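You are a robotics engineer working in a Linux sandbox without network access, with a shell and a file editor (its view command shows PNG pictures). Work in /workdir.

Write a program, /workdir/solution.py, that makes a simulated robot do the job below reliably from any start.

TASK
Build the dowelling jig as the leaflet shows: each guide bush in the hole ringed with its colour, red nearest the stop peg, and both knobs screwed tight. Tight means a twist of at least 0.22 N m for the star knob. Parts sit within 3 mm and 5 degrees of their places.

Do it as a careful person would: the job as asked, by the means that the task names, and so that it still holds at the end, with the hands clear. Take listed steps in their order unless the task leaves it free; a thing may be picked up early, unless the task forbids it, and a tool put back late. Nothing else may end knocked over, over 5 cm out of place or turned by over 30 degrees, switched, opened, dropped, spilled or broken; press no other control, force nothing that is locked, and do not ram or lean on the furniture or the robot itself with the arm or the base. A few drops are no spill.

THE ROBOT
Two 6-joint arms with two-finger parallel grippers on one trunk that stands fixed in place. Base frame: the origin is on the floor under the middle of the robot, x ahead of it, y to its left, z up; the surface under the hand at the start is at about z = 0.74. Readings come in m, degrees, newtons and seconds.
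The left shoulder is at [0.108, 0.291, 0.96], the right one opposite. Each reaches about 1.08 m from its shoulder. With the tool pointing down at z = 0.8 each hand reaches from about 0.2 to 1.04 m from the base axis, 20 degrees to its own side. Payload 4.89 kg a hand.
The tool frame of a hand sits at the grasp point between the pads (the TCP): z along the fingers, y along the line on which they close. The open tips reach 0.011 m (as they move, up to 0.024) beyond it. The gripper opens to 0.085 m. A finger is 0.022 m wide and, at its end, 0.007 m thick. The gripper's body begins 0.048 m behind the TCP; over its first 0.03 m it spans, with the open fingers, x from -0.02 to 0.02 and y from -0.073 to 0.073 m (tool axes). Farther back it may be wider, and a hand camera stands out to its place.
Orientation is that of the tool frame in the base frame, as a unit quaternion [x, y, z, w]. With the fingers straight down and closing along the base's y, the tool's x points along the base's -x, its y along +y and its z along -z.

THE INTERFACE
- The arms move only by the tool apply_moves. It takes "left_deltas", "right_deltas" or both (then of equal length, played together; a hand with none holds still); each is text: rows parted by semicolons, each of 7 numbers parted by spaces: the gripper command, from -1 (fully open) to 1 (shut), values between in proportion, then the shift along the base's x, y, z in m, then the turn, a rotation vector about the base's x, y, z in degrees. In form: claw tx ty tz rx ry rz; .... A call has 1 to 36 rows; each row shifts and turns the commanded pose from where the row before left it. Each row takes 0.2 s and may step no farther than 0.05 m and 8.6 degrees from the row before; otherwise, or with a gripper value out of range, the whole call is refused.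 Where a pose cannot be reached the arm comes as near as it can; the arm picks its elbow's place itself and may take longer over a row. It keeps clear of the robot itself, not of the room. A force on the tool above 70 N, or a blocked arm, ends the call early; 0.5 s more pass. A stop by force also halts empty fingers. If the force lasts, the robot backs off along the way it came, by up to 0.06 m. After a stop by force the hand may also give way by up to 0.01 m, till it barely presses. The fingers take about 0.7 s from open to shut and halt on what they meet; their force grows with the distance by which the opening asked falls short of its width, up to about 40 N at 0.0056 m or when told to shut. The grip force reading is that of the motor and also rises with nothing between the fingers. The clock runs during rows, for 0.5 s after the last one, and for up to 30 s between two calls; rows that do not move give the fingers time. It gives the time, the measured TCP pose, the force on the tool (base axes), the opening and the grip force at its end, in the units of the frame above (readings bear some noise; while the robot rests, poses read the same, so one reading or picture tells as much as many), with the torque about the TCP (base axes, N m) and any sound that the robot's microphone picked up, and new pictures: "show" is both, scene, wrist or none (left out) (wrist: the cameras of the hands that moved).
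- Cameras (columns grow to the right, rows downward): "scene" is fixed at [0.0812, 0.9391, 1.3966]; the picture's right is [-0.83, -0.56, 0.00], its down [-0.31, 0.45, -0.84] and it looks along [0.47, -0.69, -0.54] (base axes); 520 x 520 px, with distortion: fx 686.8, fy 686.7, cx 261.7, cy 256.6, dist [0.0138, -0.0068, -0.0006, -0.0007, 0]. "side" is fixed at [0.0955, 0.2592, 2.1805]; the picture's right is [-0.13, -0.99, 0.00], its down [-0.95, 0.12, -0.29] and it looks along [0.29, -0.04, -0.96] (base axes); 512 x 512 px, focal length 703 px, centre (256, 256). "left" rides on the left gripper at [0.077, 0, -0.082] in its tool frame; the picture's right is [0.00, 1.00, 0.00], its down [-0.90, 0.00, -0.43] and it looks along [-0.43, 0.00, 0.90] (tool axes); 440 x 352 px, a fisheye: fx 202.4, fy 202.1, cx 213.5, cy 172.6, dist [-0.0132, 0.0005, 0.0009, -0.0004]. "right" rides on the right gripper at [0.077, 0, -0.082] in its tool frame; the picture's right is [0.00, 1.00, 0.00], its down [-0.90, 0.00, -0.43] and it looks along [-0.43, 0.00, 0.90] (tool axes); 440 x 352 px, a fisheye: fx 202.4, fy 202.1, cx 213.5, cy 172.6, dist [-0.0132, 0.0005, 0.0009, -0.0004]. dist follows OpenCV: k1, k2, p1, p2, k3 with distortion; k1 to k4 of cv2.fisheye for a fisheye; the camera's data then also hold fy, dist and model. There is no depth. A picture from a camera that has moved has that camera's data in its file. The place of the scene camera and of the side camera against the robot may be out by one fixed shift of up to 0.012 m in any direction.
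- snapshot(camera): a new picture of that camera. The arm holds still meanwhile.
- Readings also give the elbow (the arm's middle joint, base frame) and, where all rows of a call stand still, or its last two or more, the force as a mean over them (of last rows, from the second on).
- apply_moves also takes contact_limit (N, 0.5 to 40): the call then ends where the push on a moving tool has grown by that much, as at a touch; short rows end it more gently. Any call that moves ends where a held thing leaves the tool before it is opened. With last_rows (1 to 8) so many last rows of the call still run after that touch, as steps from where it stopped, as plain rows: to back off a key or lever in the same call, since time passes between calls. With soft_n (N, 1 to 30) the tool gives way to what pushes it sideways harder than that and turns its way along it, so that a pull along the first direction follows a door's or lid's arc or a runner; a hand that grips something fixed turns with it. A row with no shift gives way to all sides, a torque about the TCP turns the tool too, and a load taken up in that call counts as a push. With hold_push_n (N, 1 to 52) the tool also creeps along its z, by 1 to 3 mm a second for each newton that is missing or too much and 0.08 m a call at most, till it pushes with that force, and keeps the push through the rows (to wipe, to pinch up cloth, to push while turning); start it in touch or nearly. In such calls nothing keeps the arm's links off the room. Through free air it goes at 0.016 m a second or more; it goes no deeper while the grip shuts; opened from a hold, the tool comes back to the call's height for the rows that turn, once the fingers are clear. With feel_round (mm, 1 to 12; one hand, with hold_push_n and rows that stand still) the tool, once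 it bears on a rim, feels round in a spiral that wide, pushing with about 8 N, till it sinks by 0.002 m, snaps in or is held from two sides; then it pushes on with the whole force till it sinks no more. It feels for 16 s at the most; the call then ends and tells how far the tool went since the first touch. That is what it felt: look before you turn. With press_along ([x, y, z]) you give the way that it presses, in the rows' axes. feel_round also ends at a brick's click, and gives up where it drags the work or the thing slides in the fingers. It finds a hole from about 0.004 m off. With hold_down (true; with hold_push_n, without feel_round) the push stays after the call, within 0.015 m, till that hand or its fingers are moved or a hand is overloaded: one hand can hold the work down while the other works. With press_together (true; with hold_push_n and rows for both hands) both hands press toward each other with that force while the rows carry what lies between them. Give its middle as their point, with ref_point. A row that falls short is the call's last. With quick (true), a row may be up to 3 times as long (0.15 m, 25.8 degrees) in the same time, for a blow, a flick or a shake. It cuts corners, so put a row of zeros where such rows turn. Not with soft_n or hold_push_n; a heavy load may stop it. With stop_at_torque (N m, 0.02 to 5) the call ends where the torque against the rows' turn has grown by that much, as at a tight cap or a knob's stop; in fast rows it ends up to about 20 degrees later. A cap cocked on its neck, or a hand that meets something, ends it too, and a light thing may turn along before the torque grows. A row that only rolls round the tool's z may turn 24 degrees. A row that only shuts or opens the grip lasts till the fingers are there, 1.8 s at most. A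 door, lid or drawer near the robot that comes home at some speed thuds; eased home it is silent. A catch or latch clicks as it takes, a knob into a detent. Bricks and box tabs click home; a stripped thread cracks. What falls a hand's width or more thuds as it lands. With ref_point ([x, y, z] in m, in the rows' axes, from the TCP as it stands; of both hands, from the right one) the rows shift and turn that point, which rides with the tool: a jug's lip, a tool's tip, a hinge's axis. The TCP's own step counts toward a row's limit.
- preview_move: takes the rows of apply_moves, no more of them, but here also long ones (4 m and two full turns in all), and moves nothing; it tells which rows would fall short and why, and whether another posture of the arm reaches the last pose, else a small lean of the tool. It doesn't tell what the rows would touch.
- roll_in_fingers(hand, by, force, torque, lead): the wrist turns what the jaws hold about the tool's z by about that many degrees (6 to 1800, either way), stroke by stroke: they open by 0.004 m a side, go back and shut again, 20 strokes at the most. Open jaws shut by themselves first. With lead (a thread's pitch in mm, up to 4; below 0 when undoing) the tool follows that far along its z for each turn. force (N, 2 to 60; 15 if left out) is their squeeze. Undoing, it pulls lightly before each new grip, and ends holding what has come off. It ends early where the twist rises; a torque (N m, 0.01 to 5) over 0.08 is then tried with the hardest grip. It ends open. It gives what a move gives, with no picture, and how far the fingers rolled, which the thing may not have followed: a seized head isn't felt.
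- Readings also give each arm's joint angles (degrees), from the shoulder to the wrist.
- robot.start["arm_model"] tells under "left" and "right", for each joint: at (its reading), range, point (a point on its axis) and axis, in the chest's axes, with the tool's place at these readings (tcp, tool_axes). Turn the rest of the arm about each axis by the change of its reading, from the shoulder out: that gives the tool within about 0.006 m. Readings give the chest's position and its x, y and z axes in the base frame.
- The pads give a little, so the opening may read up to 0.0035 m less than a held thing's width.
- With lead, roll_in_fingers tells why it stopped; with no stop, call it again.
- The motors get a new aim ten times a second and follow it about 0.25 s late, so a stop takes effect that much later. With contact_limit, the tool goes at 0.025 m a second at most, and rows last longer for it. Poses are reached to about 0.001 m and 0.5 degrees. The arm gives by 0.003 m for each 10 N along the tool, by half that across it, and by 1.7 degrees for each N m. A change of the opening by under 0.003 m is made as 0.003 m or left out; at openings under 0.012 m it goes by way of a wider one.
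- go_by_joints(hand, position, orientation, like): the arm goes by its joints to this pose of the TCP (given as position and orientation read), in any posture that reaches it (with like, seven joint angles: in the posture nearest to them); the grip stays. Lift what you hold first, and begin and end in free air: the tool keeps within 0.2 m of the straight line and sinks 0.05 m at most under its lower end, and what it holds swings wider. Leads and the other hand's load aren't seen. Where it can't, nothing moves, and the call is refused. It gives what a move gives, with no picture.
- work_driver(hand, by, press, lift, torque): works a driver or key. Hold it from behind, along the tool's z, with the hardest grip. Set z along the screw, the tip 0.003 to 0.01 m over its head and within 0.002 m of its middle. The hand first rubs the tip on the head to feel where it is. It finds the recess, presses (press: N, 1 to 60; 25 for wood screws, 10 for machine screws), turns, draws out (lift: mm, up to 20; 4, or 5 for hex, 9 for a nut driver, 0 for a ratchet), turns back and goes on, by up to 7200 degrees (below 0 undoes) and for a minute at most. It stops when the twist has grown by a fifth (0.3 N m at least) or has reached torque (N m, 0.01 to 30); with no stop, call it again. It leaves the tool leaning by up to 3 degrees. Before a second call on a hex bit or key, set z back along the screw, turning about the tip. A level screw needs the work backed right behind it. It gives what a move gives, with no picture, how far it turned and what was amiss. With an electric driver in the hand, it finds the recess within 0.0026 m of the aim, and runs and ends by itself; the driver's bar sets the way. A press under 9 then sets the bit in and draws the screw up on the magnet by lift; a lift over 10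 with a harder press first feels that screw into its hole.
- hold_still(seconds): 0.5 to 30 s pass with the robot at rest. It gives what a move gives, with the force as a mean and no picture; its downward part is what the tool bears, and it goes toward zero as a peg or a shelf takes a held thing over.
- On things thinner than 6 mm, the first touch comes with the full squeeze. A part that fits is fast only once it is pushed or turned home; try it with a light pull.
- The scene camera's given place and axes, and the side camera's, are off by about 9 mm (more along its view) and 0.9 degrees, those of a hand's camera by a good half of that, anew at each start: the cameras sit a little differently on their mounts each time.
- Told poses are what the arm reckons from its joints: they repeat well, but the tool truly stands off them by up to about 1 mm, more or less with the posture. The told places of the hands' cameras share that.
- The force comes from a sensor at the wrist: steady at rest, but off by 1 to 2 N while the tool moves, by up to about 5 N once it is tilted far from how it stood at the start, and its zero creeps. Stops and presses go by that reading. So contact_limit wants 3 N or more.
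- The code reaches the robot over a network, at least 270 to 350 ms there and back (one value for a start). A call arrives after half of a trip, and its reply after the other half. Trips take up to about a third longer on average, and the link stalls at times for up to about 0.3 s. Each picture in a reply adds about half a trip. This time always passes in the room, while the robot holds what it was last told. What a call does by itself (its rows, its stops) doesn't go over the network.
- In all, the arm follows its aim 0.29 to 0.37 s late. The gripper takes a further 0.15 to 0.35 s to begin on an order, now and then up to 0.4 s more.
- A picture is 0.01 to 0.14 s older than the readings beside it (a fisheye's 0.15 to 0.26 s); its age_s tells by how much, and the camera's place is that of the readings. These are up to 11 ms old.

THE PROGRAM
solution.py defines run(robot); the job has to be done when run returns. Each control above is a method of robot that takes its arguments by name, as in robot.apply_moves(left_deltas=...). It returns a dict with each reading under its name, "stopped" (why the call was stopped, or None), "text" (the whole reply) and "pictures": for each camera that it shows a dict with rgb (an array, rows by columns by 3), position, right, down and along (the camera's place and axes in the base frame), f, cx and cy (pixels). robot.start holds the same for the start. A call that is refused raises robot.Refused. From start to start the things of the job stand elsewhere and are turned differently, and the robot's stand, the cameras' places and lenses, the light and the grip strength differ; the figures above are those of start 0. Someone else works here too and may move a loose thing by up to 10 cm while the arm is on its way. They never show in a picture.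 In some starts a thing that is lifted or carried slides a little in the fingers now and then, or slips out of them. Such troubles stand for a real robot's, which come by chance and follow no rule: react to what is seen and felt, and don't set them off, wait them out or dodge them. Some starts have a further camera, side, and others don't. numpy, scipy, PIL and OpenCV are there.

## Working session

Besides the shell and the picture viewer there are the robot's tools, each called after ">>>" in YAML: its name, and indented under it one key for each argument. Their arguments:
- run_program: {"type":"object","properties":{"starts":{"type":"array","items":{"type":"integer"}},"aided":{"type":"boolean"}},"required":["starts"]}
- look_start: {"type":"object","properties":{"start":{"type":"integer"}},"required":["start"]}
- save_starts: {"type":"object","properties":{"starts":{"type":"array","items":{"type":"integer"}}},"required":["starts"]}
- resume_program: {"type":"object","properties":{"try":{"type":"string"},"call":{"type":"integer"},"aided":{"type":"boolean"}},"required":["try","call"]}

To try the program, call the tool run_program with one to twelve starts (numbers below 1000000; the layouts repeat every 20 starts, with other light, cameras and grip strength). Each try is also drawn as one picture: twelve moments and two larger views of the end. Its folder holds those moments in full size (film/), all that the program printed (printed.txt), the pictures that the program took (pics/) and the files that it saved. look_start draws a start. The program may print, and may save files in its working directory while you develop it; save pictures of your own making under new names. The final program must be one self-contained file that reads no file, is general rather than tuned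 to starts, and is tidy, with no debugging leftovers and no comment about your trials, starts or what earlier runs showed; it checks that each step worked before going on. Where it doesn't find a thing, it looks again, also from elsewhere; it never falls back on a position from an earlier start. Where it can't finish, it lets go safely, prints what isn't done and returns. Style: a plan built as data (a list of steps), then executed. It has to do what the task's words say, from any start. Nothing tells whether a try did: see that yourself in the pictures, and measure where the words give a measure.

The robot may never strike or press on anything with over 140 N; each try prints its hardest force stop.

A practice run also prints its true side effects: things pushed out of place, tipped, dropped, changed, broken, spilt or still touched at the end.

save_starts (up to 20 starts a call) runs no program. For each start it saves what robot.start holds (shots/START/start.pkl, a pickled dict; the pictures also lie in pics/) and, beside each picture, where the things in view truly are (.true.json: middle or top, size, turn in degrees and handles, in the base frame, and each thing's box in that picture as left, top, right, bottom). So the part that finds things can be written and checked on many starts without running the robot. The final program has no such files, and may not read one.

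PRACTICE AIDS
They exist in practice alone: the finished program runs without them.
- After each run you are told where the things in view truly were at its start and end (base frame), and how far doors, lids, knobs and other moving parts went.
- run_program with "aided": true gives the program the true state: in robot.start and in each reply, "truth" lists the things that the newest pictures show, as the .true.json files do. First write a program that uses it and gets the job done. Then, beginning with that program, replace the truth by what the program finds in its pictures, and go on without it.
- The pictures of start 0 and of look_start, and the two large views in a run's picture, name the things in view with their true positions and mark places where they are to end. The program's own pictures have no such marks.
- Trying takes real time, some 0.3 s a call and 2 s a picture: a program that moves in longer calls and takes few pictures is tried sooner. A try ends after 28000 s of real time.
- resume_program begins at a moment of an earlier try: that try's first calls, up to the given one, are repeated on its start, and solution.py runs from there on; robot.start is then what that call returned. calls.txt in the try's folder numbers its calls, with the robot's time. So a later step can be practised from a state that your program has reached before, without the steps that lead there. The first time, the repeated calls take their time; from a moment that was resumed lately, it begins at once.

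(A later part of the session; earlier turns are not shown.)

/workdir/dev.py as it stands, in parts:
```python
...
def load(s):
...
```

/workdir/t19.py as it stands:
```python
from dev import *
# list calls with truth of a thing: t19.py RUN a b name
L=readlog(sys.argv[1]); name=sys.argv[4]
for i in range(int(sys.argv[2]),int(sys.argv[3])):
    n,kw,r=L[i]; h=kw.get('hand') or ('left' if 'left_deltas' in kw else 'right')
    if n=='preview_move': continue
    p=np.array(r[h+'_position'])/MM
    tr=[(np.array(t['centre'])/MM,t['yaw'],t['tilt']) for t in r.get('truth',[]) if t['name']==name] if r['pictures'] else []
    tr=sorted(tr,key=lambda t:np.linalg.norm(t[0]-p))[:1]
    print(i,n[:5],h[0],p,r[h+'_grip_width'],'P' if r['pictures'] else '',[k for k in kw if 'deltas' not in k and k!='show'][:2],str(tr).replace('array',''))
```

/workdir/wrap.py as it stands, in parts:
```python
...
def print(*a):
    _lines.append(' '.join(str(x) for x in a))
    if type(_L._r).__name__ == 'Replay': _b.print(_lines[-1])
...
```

```bash
cd /workdir; for r in runs/021*; do grep -E "^(CORRUPT|BASE|Trouble|  find_jig|Stopped|Not|The)" $r/out.txt | cut -c1-100 | awk '/^BASE/{if(p)print; p=0; next} {p=1; print}'; sed -n '/^FIRST KNOB/,$p' $r/out.txt | grep -vE "^(  (jig|load|at|hold|find_jig)|BASE|CORR)" | cut -c1-130; echo; done
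```

```text
CORRUPT 0.1 -21 [495.04 -39.83 751.5 ] -89.80830268804667
  find_jig 0.60 [ 21.57 -98.73] 20.28 [0.05 0.6  0.3  0.24 0.23 0.13]
BASE [494.52 -37.98 751.5 ] -89.95759133538324
CORRUPT 0.04 0 [495.06 -40.56 751.43] -90.03796225071542
  find_jig 0.72 [ 2.87 39.72] 0.04 [0.34 0.72 0.18 0.17]
BASE [495.19 -37.9  751.47] -89.9377213997915
CORRUPT 0.1 0 [495.07 -37.84 751.46] -89.95874320572939
  find_jig 0.70 [ 74.08 -70.  ] -0.13 [ 0.04  0.7   0.11 -0.03]
BASE [494.84 -38.06 751.52] -89.938563718203
CORRUPT 0.012 12 [494.74 -40.6  751.47] -90.10097510866986
  find_jig 0.68 [ 6.37 12.79] -11.16 [0.27 0.68 0.18 0.04]
BASE [494.84 -40.66 751.49] -89.90729546987647
CORRUPT 0.012 -14 [495.19 -37.71 751.52] -89.88671679409168
  find_jig 0.61 [2.62 8.8 ] 13.85 [0.24 0.61 0.08 0.06 0.04]
BASE [494.82 -37.72 751.52] -89.89676194190234
CORRUPT 0.1 0 [495.39 -37.54 751.55] -89.96660574340184
  find_jig 0.65 [ 49.88 -89.29] -0.23 [0.05 0.65 0.14 0.09 0.09]
BASE [494.83 -37.11 751.47] -89.80920123409841
CORRUPT 0.02 -2 [495.17 -37.17 751.45] -89.79193601456025
  find_jig 0.64 [ 18.03 -10.69] 1.84 [0.28 0.64 0.08]
BASE [494.6  -37.68 751.5 ] -89.82550199807166
CORRUPT 0.1 -3 [495.42 -37.83 751.54] -89.80103993574708
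  find_jig 0.60 [-70.93  68.54] 3.36 [0.01 0.6  0.13 0.12 0.05]
BASE [494.53 -37.12 751.5 ] -89.8285835776703
Trouble: the star knob does not come tight.
CORRUPT 0.1 5 [481.09 -35.94 751.46] -97.50658054004862
  find_jig 0.62 [-68.43  74.9 ] -4.71 [0.02 0.62 0.1  0.09]
BASE [481.48 -35.95 751.53] -97.61980362843195
Trouble: the star knob does not come tight.
The jig is built.
FIRST KNOB 219 707.5
  seen 0.69 [0.15 0.25] 0
  seen 0.65 [0.17 0.16] 0
  grip 0.0351 29.4
  lowered [-0.32  1.05  7.61] [ 0.18 -0.05  0.21] [-0.5, 0.6, 0.8] 0.01 0.0351 ['stopped in rowthe tool changed by as much as was 
  lowered [-0.39  1.02  7.6 ] [0.1  0.09 0.21] [-0.4, 0.0, 0.5] 0.01 0.0351 ['stopped in rowthe tool changed by as much as was a']
Trouble: the star knob does not come tight.
star knob []
  seen 0.57 [ 0.08 -0.19] 1
  seen 0.75 [-0.04 -0.2 ] 1
  grip 0.0351 29.9
  rolled [515.2  65.8 847.8] ['strokes: 7'] : 990.0
  rolled [515.1  65.4 845.9] ['stopped: the twist at the wrist rose to the torque asked for'] : 591.0
  placed 0.61 [ 0.73  0.03 -0.55] 0.8
SECOND KNOB 260 1055.8
  seen 0.64 [-0.38 -1.47] 0
  seen 0.69 [0.04 0.06] 0
  grip 0.0351 29.9
  lowered [-0.33  0.37  8.18] [-0.12  0.04  0.24] [-1.6, 0.2, 1.5] 0.0 0.0351 ['stopped in rowhe tool changed by as much as was as
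  lowered [-0.33  0.37  8.18] [-0.12  0.04  0.24] [-1.6, 0.0, 1.2] 0.0 0.0351 ['stopped in rowhe tool changed by as much as was as
Trouble: the star knob does not come tight.
star knob []
  seen 0.62 [-0.31 -0.41] 1
  seen 0.60 [ 0.09 -0.1 ] 1
  grip 0.0356 29.3
  rolled [ 486.1 -141.6  848.4] ['strokes: 6'] : 950.0
  rolled [ 485.6 -142.1  848. ] ['stopped: the twist at the wrist rose to the torque asked for'] : 227.0
  placed 0.62 [ 0.51 -0.3  -0.3 ] 0.6
The jig is built.

CORRUPT 0.04 3 [695.23 111.23 751.46] -89.86612370845347
  find_jig 0.56 [-16.95 -36.48] -2.64 [0.09 0.56 0.2  0.04]
BASE [695.39 110.75 751.5 ] -89.82694657652
CORRUPT 0.07 5 [695.17 111.18 751.42] -89.82503216660605
  find_jig 0.59 [-54.77 -44.02] -5.4 [0.17 0.59 0.06]
Trouble: the second spacer has shifted in the fingers.
BASE [695.14 111.25 751.5 ] -89.83354907653961
CORRUPT 0.02 0 [695.02 111.19 751.48] -89.89979587486886
  find_jig 0.61 [-18.34   8.01] 0.04 [0.17 0.61 0.1  0.08]
BASE [695.73 110.45 751.51] -90.44019115962065
CORRUPT 0.04 -4 [694.9  111.35 751.48] -89.86179356892775
  find_jig 0.66 [22.17 33.32] 3.5 [0.08 0.66 0.17 0.08]
BASE [695.76 111.69 751.57] -89.76871380611108
CORRUPT 0.07 3 [693.27 113.47 751.61] -89.09331585980799
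  find_jig 0.57 [-36.38 -58.74] -2.97 [0.04 0.57 0.11 0.08]
BASE [692.64 112.97 751.46] -89.2081081947908
Trouble: the star knob does not come tight.
CORRUPT 0.04 -3 [688.59 116.12 751.42] -91.62579850439371
  find_jig 0.60 [-17.57  35.5 ] 3.37 [0.08 0.6  0.07 0.03]
BASE [688.47 115.13 751.51] -91.64118464465315
Trouble: the star knob does not come tight.
The jig is built.
FIRST KNOB 273 866.3
  seen 0.58 [-0.81 -0.46] 0
  seen 0.63 [0.16 0.32] 0
  grip 0.0352 29.2
  lowered [0.25 0.23 6.17] [ 0.05 -0.19 -0.01] [0.1, 0.5, 0.3] 0.01 0.0352 ['stopped in rowhe tool changed by as much as was as']
  lowered [0.25 0.23 6.17] [ 0.05 -0.19 -0.01] [0.3, 0.6, 0.6] 0.02 0.0352 ['stopped in rowhe tool changed by as much as was as']
Trouble: the star knob does not come tight.
star knob []
  seen 0.71 [-0.17  0.29] 1
  seen 0.63 [0.28 0.2 ] 1
  grip 0.0352 29.5
  rolled [712.8 218.1 849.1] ['strokes: 7'] : 1030.
  rolled [713.7 218.1 848.1] ['stopped: the twist at the wrist rose to the torque asked for'] : 542.0
  placed 0.55 [ 0.56 -0.19  0.61] 0.8
SECOND KNOB 307 1167.1
  seen 0.71 [-0.3   0.01] 0
  seen 0.63 [-0.27  0.03] 0
  grip 0.0356 29.3
  lowered [ 0.04 -0.45  6.12] [-0.45 -0.17  0.1 ] [0.5, -0.1, 1.1] 0.04 0.0356 ['stopped in rowthe tool changed by as much as was 
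  lowered [ 0.1  -0.41  6.12] [-0.37 -0.31  0.1 ] [0.9, -0.1, 1.6] 0.05 0.0356 ['stopped in rowthe tool changed by as much as was 
Trouble: the star knob does not come tight.
star knob []
  seen 0.69 [ 0.82 -0.55] 1
  seen 0.69 [ 0.08 -0.31] 1
  grip 0.0352 29.5
  rolled [703.2   9.7 845.6] ['strokes: 7'] : 1000.
  rolled [702.8   9.2 845.9] ['stopped: the twist at the wrist rose to the torque asked for'] : 81.0

  placed 0.64 [ 0.37 -0.66 -0.14] 0.8
The jig is built.
```

```bash
cd /workdir; sed -n '/^SECOND SPACER/,/^GUIDE/p' runs/021_start131/out.txt | cut -c1-130; python3 t19.py 021_start131 76 96 'walnut spacer' | grep " P "| cut -c1-120
```

```text
SECOND SPACER 64 246.7
  hold cost 0.00 right 48 [ 0.   0.  45.6] 40
  hold cost 0.01 right 33 [ 0.   0.  45.6] 40
  hold cost 0.01 right 63 [ 0.   0.  45.6] 40
  hold cost 0.01 right 78 [ 0.   0.  45.6] 40
  hold cost 0.01 right 18 [ 0.   0.  45.6] 40
  hold cost 0.01 right -27 [ 0.   0.  45.6] 40
  hold cost 0.02 right -87 [ 0.   0.  45.6] 40
  hold cost 0.02 right 93 [ 0.   0.  45.6] 40
  hold cost 0.02 right -102 [ 0.   0.  45.6] 40
  hold cost 0.02 right -72 [ 0.   0.  45.6] 40
  hold cost 0.02 right -12 [ 0.   0.  45.6] 40
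  hold cost 0.02 right 3 [ 0.   0.  45.6] 40
  hold cost 0.02 right -117 [ 0.   0.  45.6] 40
  hold cost 0.02 right -42 [ 0.   0.  45.6] 40
  hold cost 0.02 right -57 [ 0.   0.  45.6] 40
  hold cost 0.03 right 108 [ 0.   0.  45.6] 40
  hold cost 0.03 right -132 [ 0.   0.  45.6] 40
  hold cost 0.03 left -38 [ 0.   0.  45.6] 40
  hold cost 0.03 left -23 [ 0.   0.  45.6] 40
  hold cost 0.03 left -53 [ 0.   0.  45.6] 40
  seen 0.52 [-0.22 -0.38] 0
  seen 0.45 [-0.09  0.48] 0
  at [0.3  0.37 0.1 ] None
  grip 0.03 29.8
CORRUPT 0.07 5 [695.17 111.18 751.42] -89.82503216660605
  load 0.36 [-0.04  0.06 -0.42] [ 0.01 -0.02  0.01] 0.03
  jig 0.15 [-8.72  4.16] 1.64 [0.18]
  find_jig 0.59 [-54.77 -44.02] -5.4 [0.17 0.59 0.06]
  load 0.25 [-0.03  0.05  0.15] [ 0.    0.01 -0.  ] 0.03
Trouble: the second spacer has shifted in the fingers.
spacer [(0.66, array([689.87, -57.56, 756.75]), 0), (0.27, array([766.01, 426.81, 774.75]), 0), (0.22, array([892.47, 682.75, 756.
  again [(0.7, array([689.85, -57.35, 756.75]), 0), (0.21, array([766.61, 425.65, 774.75]), 0), (0.18, array([476.31, 682.87, 756.
  hold cost 0.01 right 68 [ 0.   0.  45.6] 40
  seen 0.65 [ 0.16 -0.49] 0
  seen 0.47 [-0.45 -0.54] 0
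  at [-0.58 -0.04 -0.  ] None
  grip 0.03 29.5
  load 0.56 [-0.05  0.24  0.24] [ 0.03 -0.03  0.03] 0.03
  jig 0.56 [-0.19  0.59] -0.01 [0.63]
  load 0.73 [-0.13  0.11  0.57] [-0.   -0.08  0.05] 0.03
  jig 0.57 [ 0.28 -0.24] 0.13 [0.63]
BASE [695.14 111.25 751.5 ] -89.83354907653961
  lowered [-0.15 -0.01 43.3 ] [-0.11 -0.26  0.32] [0.1, 0.0, 0.3] 0.01 0.03 ['stopped in row the tool changed by as much as was ']
  lowered [-0.26 -0.2   4.3 ] [-0.23 -0.26  0.32] [-0.3, -0.1, 0.8] 0.02 0.03 []
  jig 0.68 [-0.12 -0.06] -0.07 [0.62]
  placed 0.64 [-0.1   0.33 -1.02] 0.6
GUIDE BAR 140 493.4
87 apply l [566.  -54.6 852.4] 0.04 P [] [(([565., -55., 757.]), 34.0, 0)]
88 apply l [565.  -54.8 801.9] 0.04 P [] [(([565., -55., 757.]), 34.0, 0)]
92 apply l [759.4  50.1 939.7] 0.03 P [] [(([761.,  51., 911.]), 129.0, 0)]
94 apply r [740.4 137.5 998. ] 0.0396 P [] [(([715., 215., 781.]), -39.0, 0)]
95 apply r [742.1 137.6 997.5] 0.0396 P [] [(([715., 215., 781.]), -39.0, 0)]
```

```bash
cd /workdir; python3 - <<'E'
import pickle, numpy as np
L = pickle.load(open('runs/021_start131/log.pkl','rb'))
for i in (62,63,64,65,70,81,82,83,84,85):
    n,kw,r=L[i]
    print(i,n,list(kw), r['text'][:420].replace('\n',' | ') if n=='preview_move' else [(r[h+'_position'],r[h+'_joint angles']) for h in('left','right')])
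E
for r in runs/01[346]* runs/02*; do echo -n "$(grep -A1 'hold cost' $r/out.txt | grep -c 'hold cost')/$(grep -c '  grip' $r/out.txt) "; done
```

```text
62 apply_moves ['show', 'right_deltas'] [([0.3991, 0.4792, 0.9992], [-32.7, -21.9, 0.0, 128.6, 106.9, 90.2, -32.8]), ([0.7136, 0.2145, 0.887], [35.7, 77.5, 0.0, 1.3, 79.2, 89.9, 35.7])]
63 apply_moves ['show', 'right_deltas'] [([0.3992, 0.4792, 0.9992], [-32.7, -21.9, 0.0, 128.6, 106.9, 90.2, -32.8]), ([0.7119, 0.2133, 0.9043], [35.6, 76.4, 0.0, 1.1, 78.2, 89.8, 35.7])]
64 preview_move ['right_deltas'] right hand would fall short: row 1 (row 1: joint 3 at its end (1 is at the shoulder); short by 0.024 m and 0.0 degrees; another posture of the arm reaches the last pose)
65 preview_move ['right_deltas'] right hand would fall short: row 1 (row 1: joint 3 at its end (1 is at the shoulder); short by 0.024 m and 0.0 degrees; another posture of the arm reaches the last pose)
70 preview_move ['right_deltas'] right hand would fall short: row 1 (row 1: joint 3 at its end (1 is at the shoulder); short by 0.024 m and 0.0 degrees; another posture of the arm reaches the last pose)
81 apply_moves ['show', 'right_deltas'] [([0.3992, 0.4792, 0.9992], [-32.7, -21.9, 0.0, 128.6, 106.9, 90.2, -32.8]), ([0.711, 0.2119, 0.9153], [35.6, 75.6, 0.0, 1.1, 77.7, 89.8, 35.6])]
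82 preview_move ['left_deltas'] left hand would fall short: row 13, 14, 15 (row 13: the arm would meet the other arm; short by 0.019 m and 2.0 degrees; no clear posture reaches the last pose from here; it does with the tool turned by [-4.0, 14.0, 0.0] degrees about the base axes)
83 apply_moves ['show', 'right_deltas'] [([0.3992, 0.4792, 0.9992], [-32.7, -21.9, 0.0, 128.6, 106.9, 90.2, -32.8]), ([0.7097, 0.2105, 0.9273], [35.6, 74.6, 0.0, 1.4, 77.3, 90.1, 35.6])]
84 preview_move ['left_deltas'] left hand would fall short: row 13, 14, 15 (row 13: the arm would meet the other arm; short by 0.017 m and 2.0 degrees; no clear posture reaches the last pose from here; it does with the tool turned by [13.0, 8.0, 0.0] degrees about the base axes)
85 apply_moves ['show', 'right_deltas'] [([0.3993, 0.4792, 0.9991], [-32.7, -21.9, 0.0, 128.6, 106.9, 90.2, -32.8]), ([0.3994, -0.4787, 1.0007], [-32.6, -21.6, 0.0, 128.2, 106.2, 90.2, -32.7])]
14/12 41/12 12/12 12/13 10/3 12/12 12/12 12/12 13/13 12/12 14/14 8/1 13/12 12/12 14/14 13/12 12/12 15/20 18/20 14/17 19/22 26/4 2/2 49/14 58/15 
```

```bash
cd /workdir; cat > t29.py <<'E'
import pickle,glob,sys,numpy as np
for f in sorted(sum((glob.glob(f'/workdir/runs/{p}*/log.pkl') for p in sys.argv[1:]),[])):
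    L=pickle.load(open(f,'rb')); out=[]; me=999
    for i,(n,k,r) in enumerate(L):
        if n=='apply_moves':
            for h in('left','right'): me=min(me,r[h+'_joint angles'][3])
            ls=[l for l in r['text'].split('\n') if 'short' in l and not l.startswith('truth')]
            if ls: out.append((i,ls[0],r))
    print(f[14:26],'min elbow',me,len(out),[(i,l[:5],) for i,l,r in out][:12])
    if out: i,l,r=out[0]; print('    ',l[:260],r['stopped'],r['left_position'],r['right_position'])
E
python3 t29.py 012 013 014 016 021
```

```text
012_start80/ min elbow 32.0 0 []
012_start81/ min elbow 61.7 0 []
012_start82/ min elbow 71.3 0 []
012_start83/ min elbow 66.8 8 [(13, 'left '), (18, 'left '), (23, 'left '), (27, 'left '), (28, 'left '), (33, 'left '), (38, 'left '), (43, 'left ')]
     left hand out of reach, approached as far as the arm can: row 3 (row 3: the arm would meet the robot's body; short by 0.004 m and 0.0 degrees) None [0.2799, 0.2724, 0.7973] [0.4001, -0.48, 0.9998]
012_start89/ min elbow 52.9 0 []
012_start91/ min elbow 1.1 10 [(55, 'right'), (59, 'right'), (60, 'right'), (61, 'right'), (62, 'right'), (140, 'right'), (144, 'right'), (145, 'right'), (146, 'right'), (147, 'right')]
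     right hand out of reach, approached as far as the arm can: row 2 (row 2: joint 3 at its end (1 is at the shoulder); short by 0.024 m and 0.0 degrees) None [0.3994, 0.4794, 1.0001] [0.694, 0.2129, 0.9395]
013_start101 min elbow 46.0 0 []
013_start103 min elbow 66.6 0 []
013_start104 min elbow 62.4 0 []
013_start105 min elbow 45.5 0 []
013_start106 min elbow 59.2 0 []
013_start107 min elbow 12.3 0 []
013_start110 min elbow 56.3 0 []
013_start113 min elbow 61.3 0 []
014_start108 min elbow 37.8 0 []
014_start112 min elbow 61.9 0 []
014_start114 min elbow 66.5 0 []
014_start115 min elbow 61.1 0 []
014_start116 min elbow 33.4 0 []
014_start117 min elbow 51.3 0 []
014_start118 min elbow 61.9 0 []
014_start119 min elbow 19.7 0 []
014_start126 min elbow 58.6 0 []
016_start129 min elbow 37.3 8 [(184, 'right'), (186, 'right'), (192, 'right'), (194, 'right'), (247, 'right'), (249, 'right'), (256, 'right'), (258, 'right')]
     right hand out of reach, approached as far as the arm can: row 1 (row 1: the arm can't take that pose from this posture; short by 0.007 m and 2.0 degrees) None [0.4804, 0.0016, 1.0504] [0.4143, -0.1526, 1.0479]
016_start134 min elbow 66.5 18 [(260, 'left '), (262, 'left '), (268, 'left '), (270, 'left '), (272, 'left '), (274, 'left '), (280, 'left '), (282, 'left '), (287, 'left '), (289, 'left '), (291, 'left '), (293, 'left ')]
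     left hand out of reach, approached as far as the arm can: row 1 (row 1: the arm can't take that pose from this posture; short by 0.007 m and 2.0 degrees) None [0.4155, 0.1527, 1.0476] [0.4804, 0.0014, 1.0506]
016_start135 min elbow 36.0 6 [(224, 'right'), (255, 'right'), (257, 'right'), (265, 'right'), (267, 'right'), (270, 'right')]
     right hand out of reach, approached as far as the arm can: row 1 (row 1: the arm can't take that pose from this posture; short by 0.007 m and 2.0 degrees) None [0.4816, 0.0012, 1.0511] [0.4175, -0.1509, 1.0475]
016_start138 min elbow 62.0 29 [(335, 'left '), (337, 'left '), (344, 'left '), (346, 'left '), (348, 'left '), (350, 'left '), (356, 'left '), (358, 'left '), (363, 'left '), (365, 'left '), (367, 'left '), (369, 'left ')]
     left hand out of reach, approached as far as the arm can: row 1 (row 1: the arm can't take that pose from this posture; short by 0.007 m and 2.0 degrees) None [0.4162, 0.1523, 1.0479] [0.4791, 0.0035, 1.0506]
021_start123 min elbow 56.6 0 []
021_start131 min elbow 1.1 17 [(39, 'right'), (58, 'right'), (62, 'right'), (63, 'right'), (81, 'right'), (83, 'right'), (94, 'right'), (95, 'right'), (96, 'right'), (123, 'left '), (124, 'left '), (220, 'right')]
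     right hand out of reach, approached as far as the arm can: row 19 (row 19: joint 3 at its end (1 is at the shoulder); short by 0.005 m and 0.0 degrees) None [0.4003, 0.4798, 0.9999] [0.7179, 0.162, 0.9986]
```

```bash
cd /workdir; python3 - <<'E'
import pickle, numpy as np
np.set_printoptions(precision=3,suppress=True,linewidth=170)
L = pickle.load(open('runs/021_start131/log.pkl','rb'))
m=L[0][2]['arm_model']
for h in m:
    print(h); 
    for k,v in m[h].items():
        if isinstance(v,list) and isinstance(v[0],dict):
            for j in v: print('  ',j)
        else: print('  ',k,v)
import glob
for f in sorted(glob.glob('runs/01[34]*/log.pkl'))[:17:2]:
    r=pickle.load(open(f,'rb'))[0][2]; print(f[5:18],r['chest position'],r['chest axes'][0])
E
```

```text
left
   at [-21.51, 6.52, 0.0, 90.59, 97.24, 90.1, -21.54]
   range [[-170.0, 170.0], [-95.0, 112.0], [0.0, 0.0], [2.0, 164.0], [-66.0, 273.0], [-170.0, 170.0], [-175.0, 175.0]]
   point [[0.06, 0.42, 0.0], [0.1106, 0.2916, 0.0], [0.1106, 0.2916, 0.0], [0.1075, 0.4312, 0.4223], [0.4694, 0.5738, 0.3738], [0.5159, 0.4557, 0.3738], [0.6091, 0.4926, 0.274]]
   axis [[0.0, 0.0, -1.0], [-0.3667, 0.9303, 0.0], [0.0, 0.0, 0.0], [-0.3667, 0.9303, 0.0], [0.3667, -0.9303, 0.0], [0.9303, 0.3667, 0.0023], [-0.0015, -0.0025, 1.0]]
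   slides [False, False, False, False, False, False, False]
   tcp [0.6093, 0.4929, 0.132]
   tool_axes [[-1.0, 0.0005, -0.0015], [0.0005, 1.0, 0.0025], [0.0015, 0.0025, -1.0]]
right
   at [20.38, 11.71, 0.0, 85.73, 97.45, 90.02, 20.32]
   range [[-170.0, 170.0], [-95.0, 112.0], [0.0, 0.0], [2.0, 164.0], [-66.0, 273.0], [-170.0, 170.0], [-175.0, 175.0]]
   point [[0.06, -0.42, 0.0], [0.012, -0.2906, 0.0], [0.012, -0.2906, 0.0], [0.1384, -0.3834, 0.4162], [0.5028, -0.2481, 0.3654], [0.4586, -0.129, 0.3654], [0.5523, -0.0942, 0.2654]]
   axis [[0.0, 0.0, 1.0], [-0.3482, 0.9374, 0.0], [0.0, 0.0, 0.0], [-0.3482, 0.9374, 0.0], [0.3482, -0.9374, 0.0], [-0.9374, -0.3482, -0.0002], [0.0003, -0.0002, -1.0]]
   slides [False, False, False, False, False, False, False]
   tcp [0.5524, -0.0942, 0.1234]
   tool_axes [[-1.0, -0.0011, -0.0003], [-0.0011, 1.0, -0.0002], [0.0003, -0.0002, -1.0]]
013_start101/ [-0.0001, -0.0003, 0.9601] [1.0, 0.0004, 0.0]
013_start104/ [-0.0, 0.0001, 0.9599] [1.0, 0.0004, 0.0]
013_start106/ [-0.0001, -0.0, 0.9601] [1.0, 0.0004, 0.0]
013_start110/ [-0.0, -0.0001, 0.96] [1.0, 0.0, 0.0]
014_start108/ [0.0001, -0.0, 0.9599] [1.0, 0.0, 0.0]
014_start114/ [-0.0001, 0.0002, 0.96] [1.0, 0.0, 0.0]
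014_start116/ [0.0, -0.0001, 0.9599] [1.0, 0.0004, 0.0]
014_start118/ [-0.0, 0.0002, 0.9603] [1.0, 0.0, 0.0]
014_start126/ [0.0001, 0.0, 0.96] [1.0, 0.0, 0.0]
```

```bash
cd /workdir; ls; wc -l src/*.py; cat src/10_geometry.py src/50_arms.py
```

```text
build.sh
buildc.sh
buildd.sh
chaos.py
chaos2.py
chaos3.py
chaos4.py
dbg.py
dev.py
ds.py
ed.py
ex1.py
ex2.py
ex3.py
ex4.py
ex5.py
ex6.py
fake.py
lib_both.py
lib_cal.py
lib_cam.py
lib_motion.py
loads.py
mont.py
pics
runs
shots
solution.py
src
start0
stat.sh
t1.py
t10.py
t11.py
t12.py
t13.py
t14.py
t15.py
t16.py
t17.py
t18.py
t19.py
t2.py
t20.py
t21.py
t22.py
t23.py
t24.py
t25.py
t26.py
t27.py
t28.py
t29.py
t3.py
t4.py
t4.sh
t5.py
t6.py
t7.py
t8.py
t9.py
tools_truth.py
v
wrap.py
  250 src/10_geometry.py
  226 src/20_views.py
  112 src/30_fitting.py
  202 src/40_finding.py
  162 src/50_arms.py
  222 src/60_bench.py
  319 src/70_steps.py
  106 src/80_plan.py
 1599 total
"""Builds the dowelling jig with two arms, guided by their hand cameras and by touch."""
from dataclasses import dataclass, field, replace
from functools import partial

import cv2
import numpy as np
from scipy.spatial.transform import Rotation

MM = 0.001
DEG = np.pi / 180
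TABLE = 0.74
X, Y, Z = np.eye(3)


# ---------------------------------------------------------------- poses (4 x 4 matrices)

def make_pose(position=(0, 0, 0), axes=np.eye(3)):
    pose = np.eye(4)
    pose[:3, :3], pose[:3, 3] = axes, position
    return pose


def shift(x=0.0, y=0.0, z=0.0):
    return make_pose((x, y, z))


def turn(axis, degrees):
    return make_pose(axes=Rotation.from_rotvec(np.asarray(axis) * degrees * DEG).as_matrix())


def flat_pose(x, y, z, yaw):
    return shift(x, y, z) @ turn(Z, yaw)


def at_height(pose, z):
    return shift(z=z - pose[2, 3]) @ pose


def invert(pose):
    return np.linalg.inv(pose)


def carry(pose, points):
    return np.asarray(points) @ pose[:3, :3].T + pose[:3, 3]


def yaw_of(pose):
    return np.arctan2(pose[1, 0], pose[0, 0]) / DEG


def lean_of(pose):
    return np.arccos(np.clip(pose[2, 2], -1, 1)) / DEG


def turn_between(a, b):
    """The rotation vector, in degrees, that takes pose a to pose b."""
    return Rotation.from_matrix(b[:3, :3] @ a[:3, :3].T).as_rotvec(degrees=True)


def distance(a, b):
    return float(np.linalg.norm(a[:3, 3] - b[:3, 3]))


def wrap(degrees, period=360):
    return (degrees + period / 2) % period - period / 2


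def unit(vectors):
    return vectors / (np.linalg.norm(vectors, axis=-1, keepdims=True) + 1e-12)


def ramp(values, zero_at, one_at):
    return np.clip((values - zero_at) / (one_at - zero_at), 0, 1)


# ---------------------------------------------------------------- shapes (sizes given in mm)

def circle(diameter, x=0, y=0, lobe=0):
    """A circle, or with lobe a six-lobed star, as points in metres."""
    angles = np.linspace(0, 2 * np.pi, 48 if lobe else 28, endpoint=False)
    radii = diameter / 2 + lobe * (np.cos(6 * angles) - 1)
    return np.c_[x + radii * np.cos(angles), y + radii * np.sin(angles)] * MM


def rectangle(x0, x1, y0, y1, spacing=4):
    corners = np.array([(x0, y0), (x1, y0), (x1, y1), (x0, y1), (x0, y0)], float)
    sides = [np.linspace(a, b, max(int(np.linalg.norm(b - a) / spacing), 8), endpoint=False)
             for a, b in zip(corners, corners[1:])]
    return np.concatenate(sides) * MM


class Outline:
    """A closed line at one height, with what shows there: a paint's border, a bore or a pale line."""

    def __init__(self, corners, z, signal):
        following = np.roll(corners, -1, axis=0)
        self.corners, self.z, self.signal = corners, z * MM, signal
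        self.points = (corners + following) / 2
        self.along = unit(following - corners)
        self.outward = self.along[:, ::-1] * (1, -1)

    def samples(self, chosen, z, rise):
        count = int(chosen.sum())
        return (np.c_[self.points[chosen], np.full(count, z)], np.c_[self.along[chosen], np.zeros(count)],
                np.c_[self.outward[chosen], np.full(count, rise)])

    def seen_from(self, eye):
        """Points, tangents and outward directions of what an eye sees of it."""
        facing = eye[2] > self.z if self.z else eye[2] < 0
        return self.samples(np.full(len(self.points), facing), self.z, 0.0)


class Prism(Outline):
    """An outline drawn up from z0 to z1."""

    def __init__(self, corners, z0, z1, signal=None):
        super().__init__(corners, z1, signal)
        self.bottom = z0 * MM
        hull = cv2.convexHull(np.round(corners / MM, 2).astype(np.float32))[:, 0] * MM
        normals = unit(np.roll(hull, -1, axis=0) - hull)[:, ::-1] * (1, -1)
        self.normals = np.r_[np.c_[normals, np.zeros(len(hull))], [Z, -Z]]
        self.offsets = np.r_[(normals * hull).sum(1), self.z, -self.bottom]

    def seen_from(self, eye):
        facing = ((eye[:2] - self.points) * self.outward).sum(1) > 0
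        pieces = [self.samples(facing != (eye[2] > self.z), self.z, 1.0),
                  self.samples(facing != (eye[2] < self.bottom), self.bottom, -1.0)]
        heights = np.arange(self.bottom + MM, self.z, 2.5 * MM)
        for i in np.flatnonzero(facing != np.roll(facing, 1)):
            outward = np.r_[self.outward[i] + self.outward[i - 1], 0]
            pieces.append((np.c_[np.tile(self.corners[i], (len(heights), 1)), heights],
                           np.tile(Z, (len(heights), 1)), np.tile(outward, (len(heights), 1))))
        return tuple(np.concatenate(column) for column in zip(*pieces))

    def crossed(self, eye, points, margin, beyond=1.0):
        """Whether the sight lines from the eye to the points pass through the prism."""
        room = self.offsets + margin - self.normals @ eye
        rate = (points - eye) @ self.normals.T
        with np.errstate(divide='ignore', invalid='ignore'):
            reach = room / rate
        enter = np.where(rate < 0, reach, 0).max(1)
        leave = np.where(rate >= 0, reach, np.inf).min(1)
        return enter < np.minimum(leave, beyond)

    def cloud(self):
        """Points over its two ends."""
        middle = self.corners.mean(0)
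        rings = max(int(np.abs(self.corners - middle).max(0).min() / (5 * MM)), 1)
        flat = np.concatenate([middle + (self.corners - middle) * k / rings for k in range(1, rings + 1)])
        return np.concatenate([np.c_[flat, np.full(len(flat), z)] for z in (self.bottom, self.z)])


@dataclass(eq=False)
class Kind:
    """A kind of part. Its frame has the origin in the middle of its lowest end, with z up.

    width, grip_z: what the fingers span, and the height of their tips. period: the turn after which it looks the same.
    tilts: how it may lie. perch: how high it is laid out. least_match: how clearly it must show to count as seen.
    parts: things that ride on it, in its frame.
    """
    name: str
    paint: str
    solids: list
    marks: list = field(default_factory=list)
    width: float = 0.0
    grip_z: float = 0.0
    period: float = 0.0
    tilts: tuple = (0,)
    perch: float = 0.0
    least_match: float = 0.4
    parts: tuple = ()

    @property
    def deck(self):
        return max(outline.z for outline in self.solids[:1] + self.marks)

    @property
    def long(self):
        return self.solids[0].corners.max() > 0.1

    @property
    def stem(self):
        """The length of its lower end, which goes into a hole or is held while it is handed over."""
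        return min(self.solids[-1].z, SHANK * MM)

    @property
    def middle(self):
        return (self.solids[0].bottom + self.solids[0].z) / 2 * Z


BASE_TOP, STUD_TOP, STUD_X, STUD_Y = 24, 93, 105, 20
FENCE_X, FENCE_Y, PEG_X, PEG_Y = 70, 50, -72, 16
SHANK, SPACER_HEIGHT, BAR_HEIGHT, WASHER_HEIGHT = 14, 34, 18, 3
RINGS = {'red': (-45, 12), 'yellow': (0, 15), 'blue': (45, 18)}


def bush(colour, bore):
    shank = RINGS[colour][1]
    return Kind(colour + ' bush', colour,
                [Prism(circle(shank + 6.4), SHANK + 0.3, 25.7, colour), Prism(circle(shank), 0, SHANK)],
                [Outline(circle(bore - 0.7), z, 'bore') for z in (0, 26)],
                width=(shank + 7) * MM, grip_z=16 * MM, tilts=(0, 90, 180))


BASE = Kind('base', 'slate',
            [Prism(rectangle(-134, 134, -69, 69), 0, BASE_TOP - 1)]
            + [Prism(circle(8, x, STUD_Y), BASE_TOP, STUD_TOP) for x in (-STUD_X, STUD_X)],
            [Outline(rectangle(-134.6, 134.6, -69.6, 69.6), BASE_TOP, 'line'),
             Outline(circle(14, PEG_X, PEG_Y), BASE_TOP, 'line')]
            + [Outline(circle(10, x, FENCE_Y), BASE_TOP, 'line') for x in (-FENCE_X, FENCE_X)],
            period=360, least_match=0.28)
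PEG = Kind('stop peg', 'pale', [Prism(circle(20), SHANK + 0.5, 35.5, 'wood'), Prism(circle(12), 0.5, SHANK, 'wood')],
           width=20 * MM, grip_z=19 * MM, tilts=(0, 90, 180), least_match=0.53)
FENCE = Kind('fence', 'brown',
             [Prism(rectangle(-125, 125, -11, 11), 12.5, 38, 'brown')]
             + [Prism(circle(8, x), 0.5, 12, 'pale') for x in (-FENCE_X, FENCE_X)],
             width=22 * MM, grip_z=20 * MM, period=180, tilts=(0, 90, 180))
SPACER = Kind('spacer', 'brown', [Prism(circle(30), 0.5, SPACER_HEIGHT - 1, 'brown')],
              [Outline(circle(9), z, 'bore') for z in (0, SPACER_HEIGHT)], width=30 * MM, grip_z=22 * MM, tilts=(0, 90))
BAR = Kind('guide bar', 'pale', [Prism(rectangle(-123, 123, -19, 19), 0, BAR_HEIGHT, 'pale')],
           [Outline(circle(hole, x), BAR_HEIGHT, 'bore') for x, hole in [(-STUD_X, 9), (STUD_X, 9), *RINGS.values()]]
           + [Outline(circle(hole + 15.6, x), BAR_HEIGHT, colour) for colour, (x, hole) in RINGS.items()],
           width=38 * MM, grip_z=3.5 * MM, period=360)
RED, YELLOW, BLUE = bush('red', 6), bush('yellow', 8), bush('blue', 10)
WASHER = Kind('washer', 'steel', [Prism(circle(25.4), 0, WASHER_HEIGHT, 'steel')],
              [Outline(circle(9.3), WASHER_HEIGHT, 'bore')], width=26 * MM, grip_z=-5 * MM, perch=22 * MM)
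FLAT_WASHER = replace(WASHER, grip_z=-1.5 * MM, perch=0.0)
KNOB = Kind('star knob', 'black', [Prism(circle(40.5, lobe=1.7), 8, 21.5, 'black'), Prism(circle(20), 0, 8, 'black')],
            [Outline(circle(size), z, signal) for size, signal in ((12, 'brass'), (8, 'bore')) for z in (0, 22)],
            width=36 * MM, grip_z=3.5 * MM, period=60, tilts=(0, 46, 90, 180))
LEAFLET = Kind('leaflet', 'paper', [Prism(rectangle(-210, 210, 0, 297, spacing=10), -2, 0, 'paper')], period=360)
LEAFLET_SLOPE, RACK_HEIGHT = 62, 18
WALL_BEHIND_LEAFLET = 0.23


def tip_reach(opening):
    """How far the finger tips stand beyond the TCP at an opening."""
    return float(np.interp(opening, (0, 0.017, 0.03, 0.043, 0.064, 0.085), (23.9, 24.2, 23.6, 22.3, 17.7, 10.7))) * MM


def hand_boxes(opening):
    """Boxes (low corner, high corner) round the fingers, their links, the palm, camera and wrist, in the tool frame."""
    gap, tip = opening / 2 / MM, tip_reach(opening) / MM
    knuckle = 63 + gap / 4
    boxes = [((-11, gap, tip - 12), (11, gap + 8, tip)), ((-11, gap, tip - 38), (11, gap + 12, tip - 12)),
             ((-20, min(gap, 12), -48), (20, gap + 28, tip - 38))]
    boxes += [((x0, -y1, z0), (x1, -y0, z1)) for (x0, y0, z0), (x1, y1, z1) in boxes]
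    boxes += [((-20, -knuckle, -78), (20, knuckle, -44)), ((-40, -knuckle, -100), (40, knuckle, -66)),
              ((-70, -50, -300), (50, 50, -85)), ((40, -28, -135), (110, 28, -66))]
    return np.array(boxes, float) * MM


# ---------------------------------------------------------------- moving the arms

DOWN = turn(Y, 180)
FULL_OPENING, SPARE = 0.085, 10 * MM


class Trouble(Exception):
    """Something did not go as it should."""


class Misfit(Trouble):
    """The part in the hand does not go into its place."""


class Misheld(Trouble):
    """The part in the hand has shifted too far to be put in."""


class Lost(Trouble):
    """A part is not where it was thought to be."""

    def __init__(self, thing, how):
        super().__init__(f'the {thing.kind.name} {how}')
        self.thing = thing


def hand_pose(x, y, z, yaw=0, pitch=0):
    """The fingers down, or pitched forward; at yaw 0 the camera is on the robot's side."""
    return flat_pose(x, y, z, yaw) @ turn(Y, -pitch) @ DOWN


def as_text(rows):
    return '; '.join(' '.join(f'{value:.5f}' for value in row) for row in rows)


class Arm:
    def __init__(self, rig, side, sign):
        self.rig, self.side, self.sign = rig, side, sign
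        self.shoulder = np.array([0.108, sign * 0.291])
        self.parked = hand_pose(0.40, sign * 0.48, 1.0)
        self.asked_opening = FULL_OPENING
        self.mount = np.zeros(6)
        self.load, self.load_width = None, 0.0

    def read(self, name):
        return self.rig.reading[f'{self.side}_{name}']

    @property
    def pose(self):
        return make_pose(self.read('position'), Rotation.from_quat(self.read('orientation')).as_matrix())

    @property
    def opening(self):
        return self.read('grip_width')

    @property
    def other(self):
        return self.rig.right if self is self.rig.left else self.rig.left

    @property
    def held(self):
        """The load, which is kept in the tool's frame, in the robot's."""
        return Thing(self.load.kind, self.pose @ self.load.pose)

    def view(self):
        view = View(self.rig.reading['pictures'][self.side], self.pose, self.opening, self.mount, self.rig.table)
        view.held = [self.held] if self.load else []
        return view

    def heading(self, pose):
        """The direction from the shoulder to a pose, and the wrist's roll there."""
        ahead, aside = pose[:2, 3] - self.shoulder
        bearing = np.arctan2(aside, ahead) / DEG
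        _, _, sine, cosine = Rotation.from_matrix((pose @ DOWN)[:3, :3]).as_quat()
        return bearing, wrap(2 * np.arctan2(sine, cosine) / DEG - bearing)

    def line(self, start, end, stride=0.04):
        """Poses, a row apart, on a straight way that keeps the wrist's roll off its stop."""
        yaws = [sum(self.heading(pose)) for pose in (start, end)]
        tilts = [Rotation.from_matrix((pose @ DOWN @ turn(Z, -yaw))[:3, :3]).as_rotvec(degrees=True)
                 for pose, yaw in zip((start, end), yaws)]
        turning = abs(yaws[1] - yaws[0]) + np.linalg.norm(tilts[1] - tilts[0])
        count = int(max(distance(start, end) / stride, turning / 8.3)) + 1
        ends = np.array([np.r_[pose[:3, 3], tilt, yaw] for pose, tilt, yaw in zip((start, end), tilts, yaws)])
        return [shift(*mix[:3]) @ turn(mix[3:6], 1) @ turn(Z, mix[6]) @ DOWN for mix in np.linspace(*ends, count + 1)[1:]]

    def way(self, waypoints, stride=0.04):
        return [pose for start, end in zip([self.pose] + waypoints, waypoints) for pose in self.line(start, end, stride)]

    def rows(self, poses, count):
        """The rows that lead through the poses, made up to a count with rows that stand still."""
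        claw = 1 - 2 * self.asked_opening / FULL_OPENING
        steps = [[claw, *(b[:3, 3] - a[:3, 3]), *turn_between(a, b)] for a, b in zip([self.pose] + poses, poses)]
        return steps + [[claw] + [0] * 6] * (count - len(steps))

    def reaches(self, waypoints):
        poses = self.way(waypoints)
        rows = self.rows(poses[::-(len(poses) // Rig.MOST_ROWS + 1)][::-1], 0)
        return 'every row is in reach' in self.rig.robot.preview_move(**{f'{self.side}_deltas': as_text(rows)})['text']

    def go(self, *waypoints, stride=0.04, **options):
        return self.rig.move({self: self.way(list(waypoints), stride)}, **options)

    def look(self, *waypoints, **options):
        self.go(*waypoints, rest=3, show='wrist', **options)
        return self.view()

    def set_opening(self, opening):
        self.asked_opening = min(opening, FULL_OPENING)
        self.rig.call('apply_moves', **{f'{self.side}_deltas': as_text(self.rows([], 5))})

    def grip(self, load, width):
        """Shuts the fingers, and tells whether they hold something of this width."""
        self.set_opening(0)
        print('  grip', self.opening, self.read('grasp_force'))  # DEV
        if -4 * MM < self.opening - width < 3 * MM:
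            self.load, self.load_width = load, self.opening
        else:
            self.set_opening(max(self.opening, width) + SPARE)
        return bool(self.load)

    def release(self):
        self.load = None
        self.set_opening(self.load_width + SPARE)


class Rig:
    """The robot, its latest readings, and the corners of the table before it."""
    MOST_ROWS = 36

    def __init__(self, robot):
        self.robot, self.reading, self.table = robot, robot.start, None
        self.arms = self.left, self.right = Arm(self, 'left', 1), Arm(self, 'right', -1)

    @property
    def holder(self):
        return next((arm for arm in self.arms if arm.load), None)

    def call(self, control, **arguments):
        self.reading = getattr(self.robot, control)(**arguments)
        for arm in self.arms:
            if arm.load and arm.opening < arm.load_width - 5 * MM:
                dropped, arm.load = arm.held, None
                print('  DROP', self.reading['stopped'], dropped.middle / MM)  # DEV
                raise Lost(dropped, 'slipped out of the fingers')
        return self.reading

    def move(self, ways, rest=1, show='none', **options):
        """Plays each arm's poses. Tells whether it was stopped, which only a move with options may be."""
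        count = max(map(len, ways.values())) + rest
        rows = {arm: arm.rows(poses, count) for arm, poses in ways.items()}
        for first in range(0, count, self.MOST_ROWS):
            last = first + self.MOST_ROWS
            deltas = {f'{arm.side}_deltas': as_text(rows[arm][first:last]) for arm in rows}
            stop = self.call('apply_moves', show=show if last >= count else 'none', **deltas, **options)['stopped']
            if stop and not options:
                raise Trouble(f'a move was stopped: {stop}')
            if stop:
                return True
        return False
```

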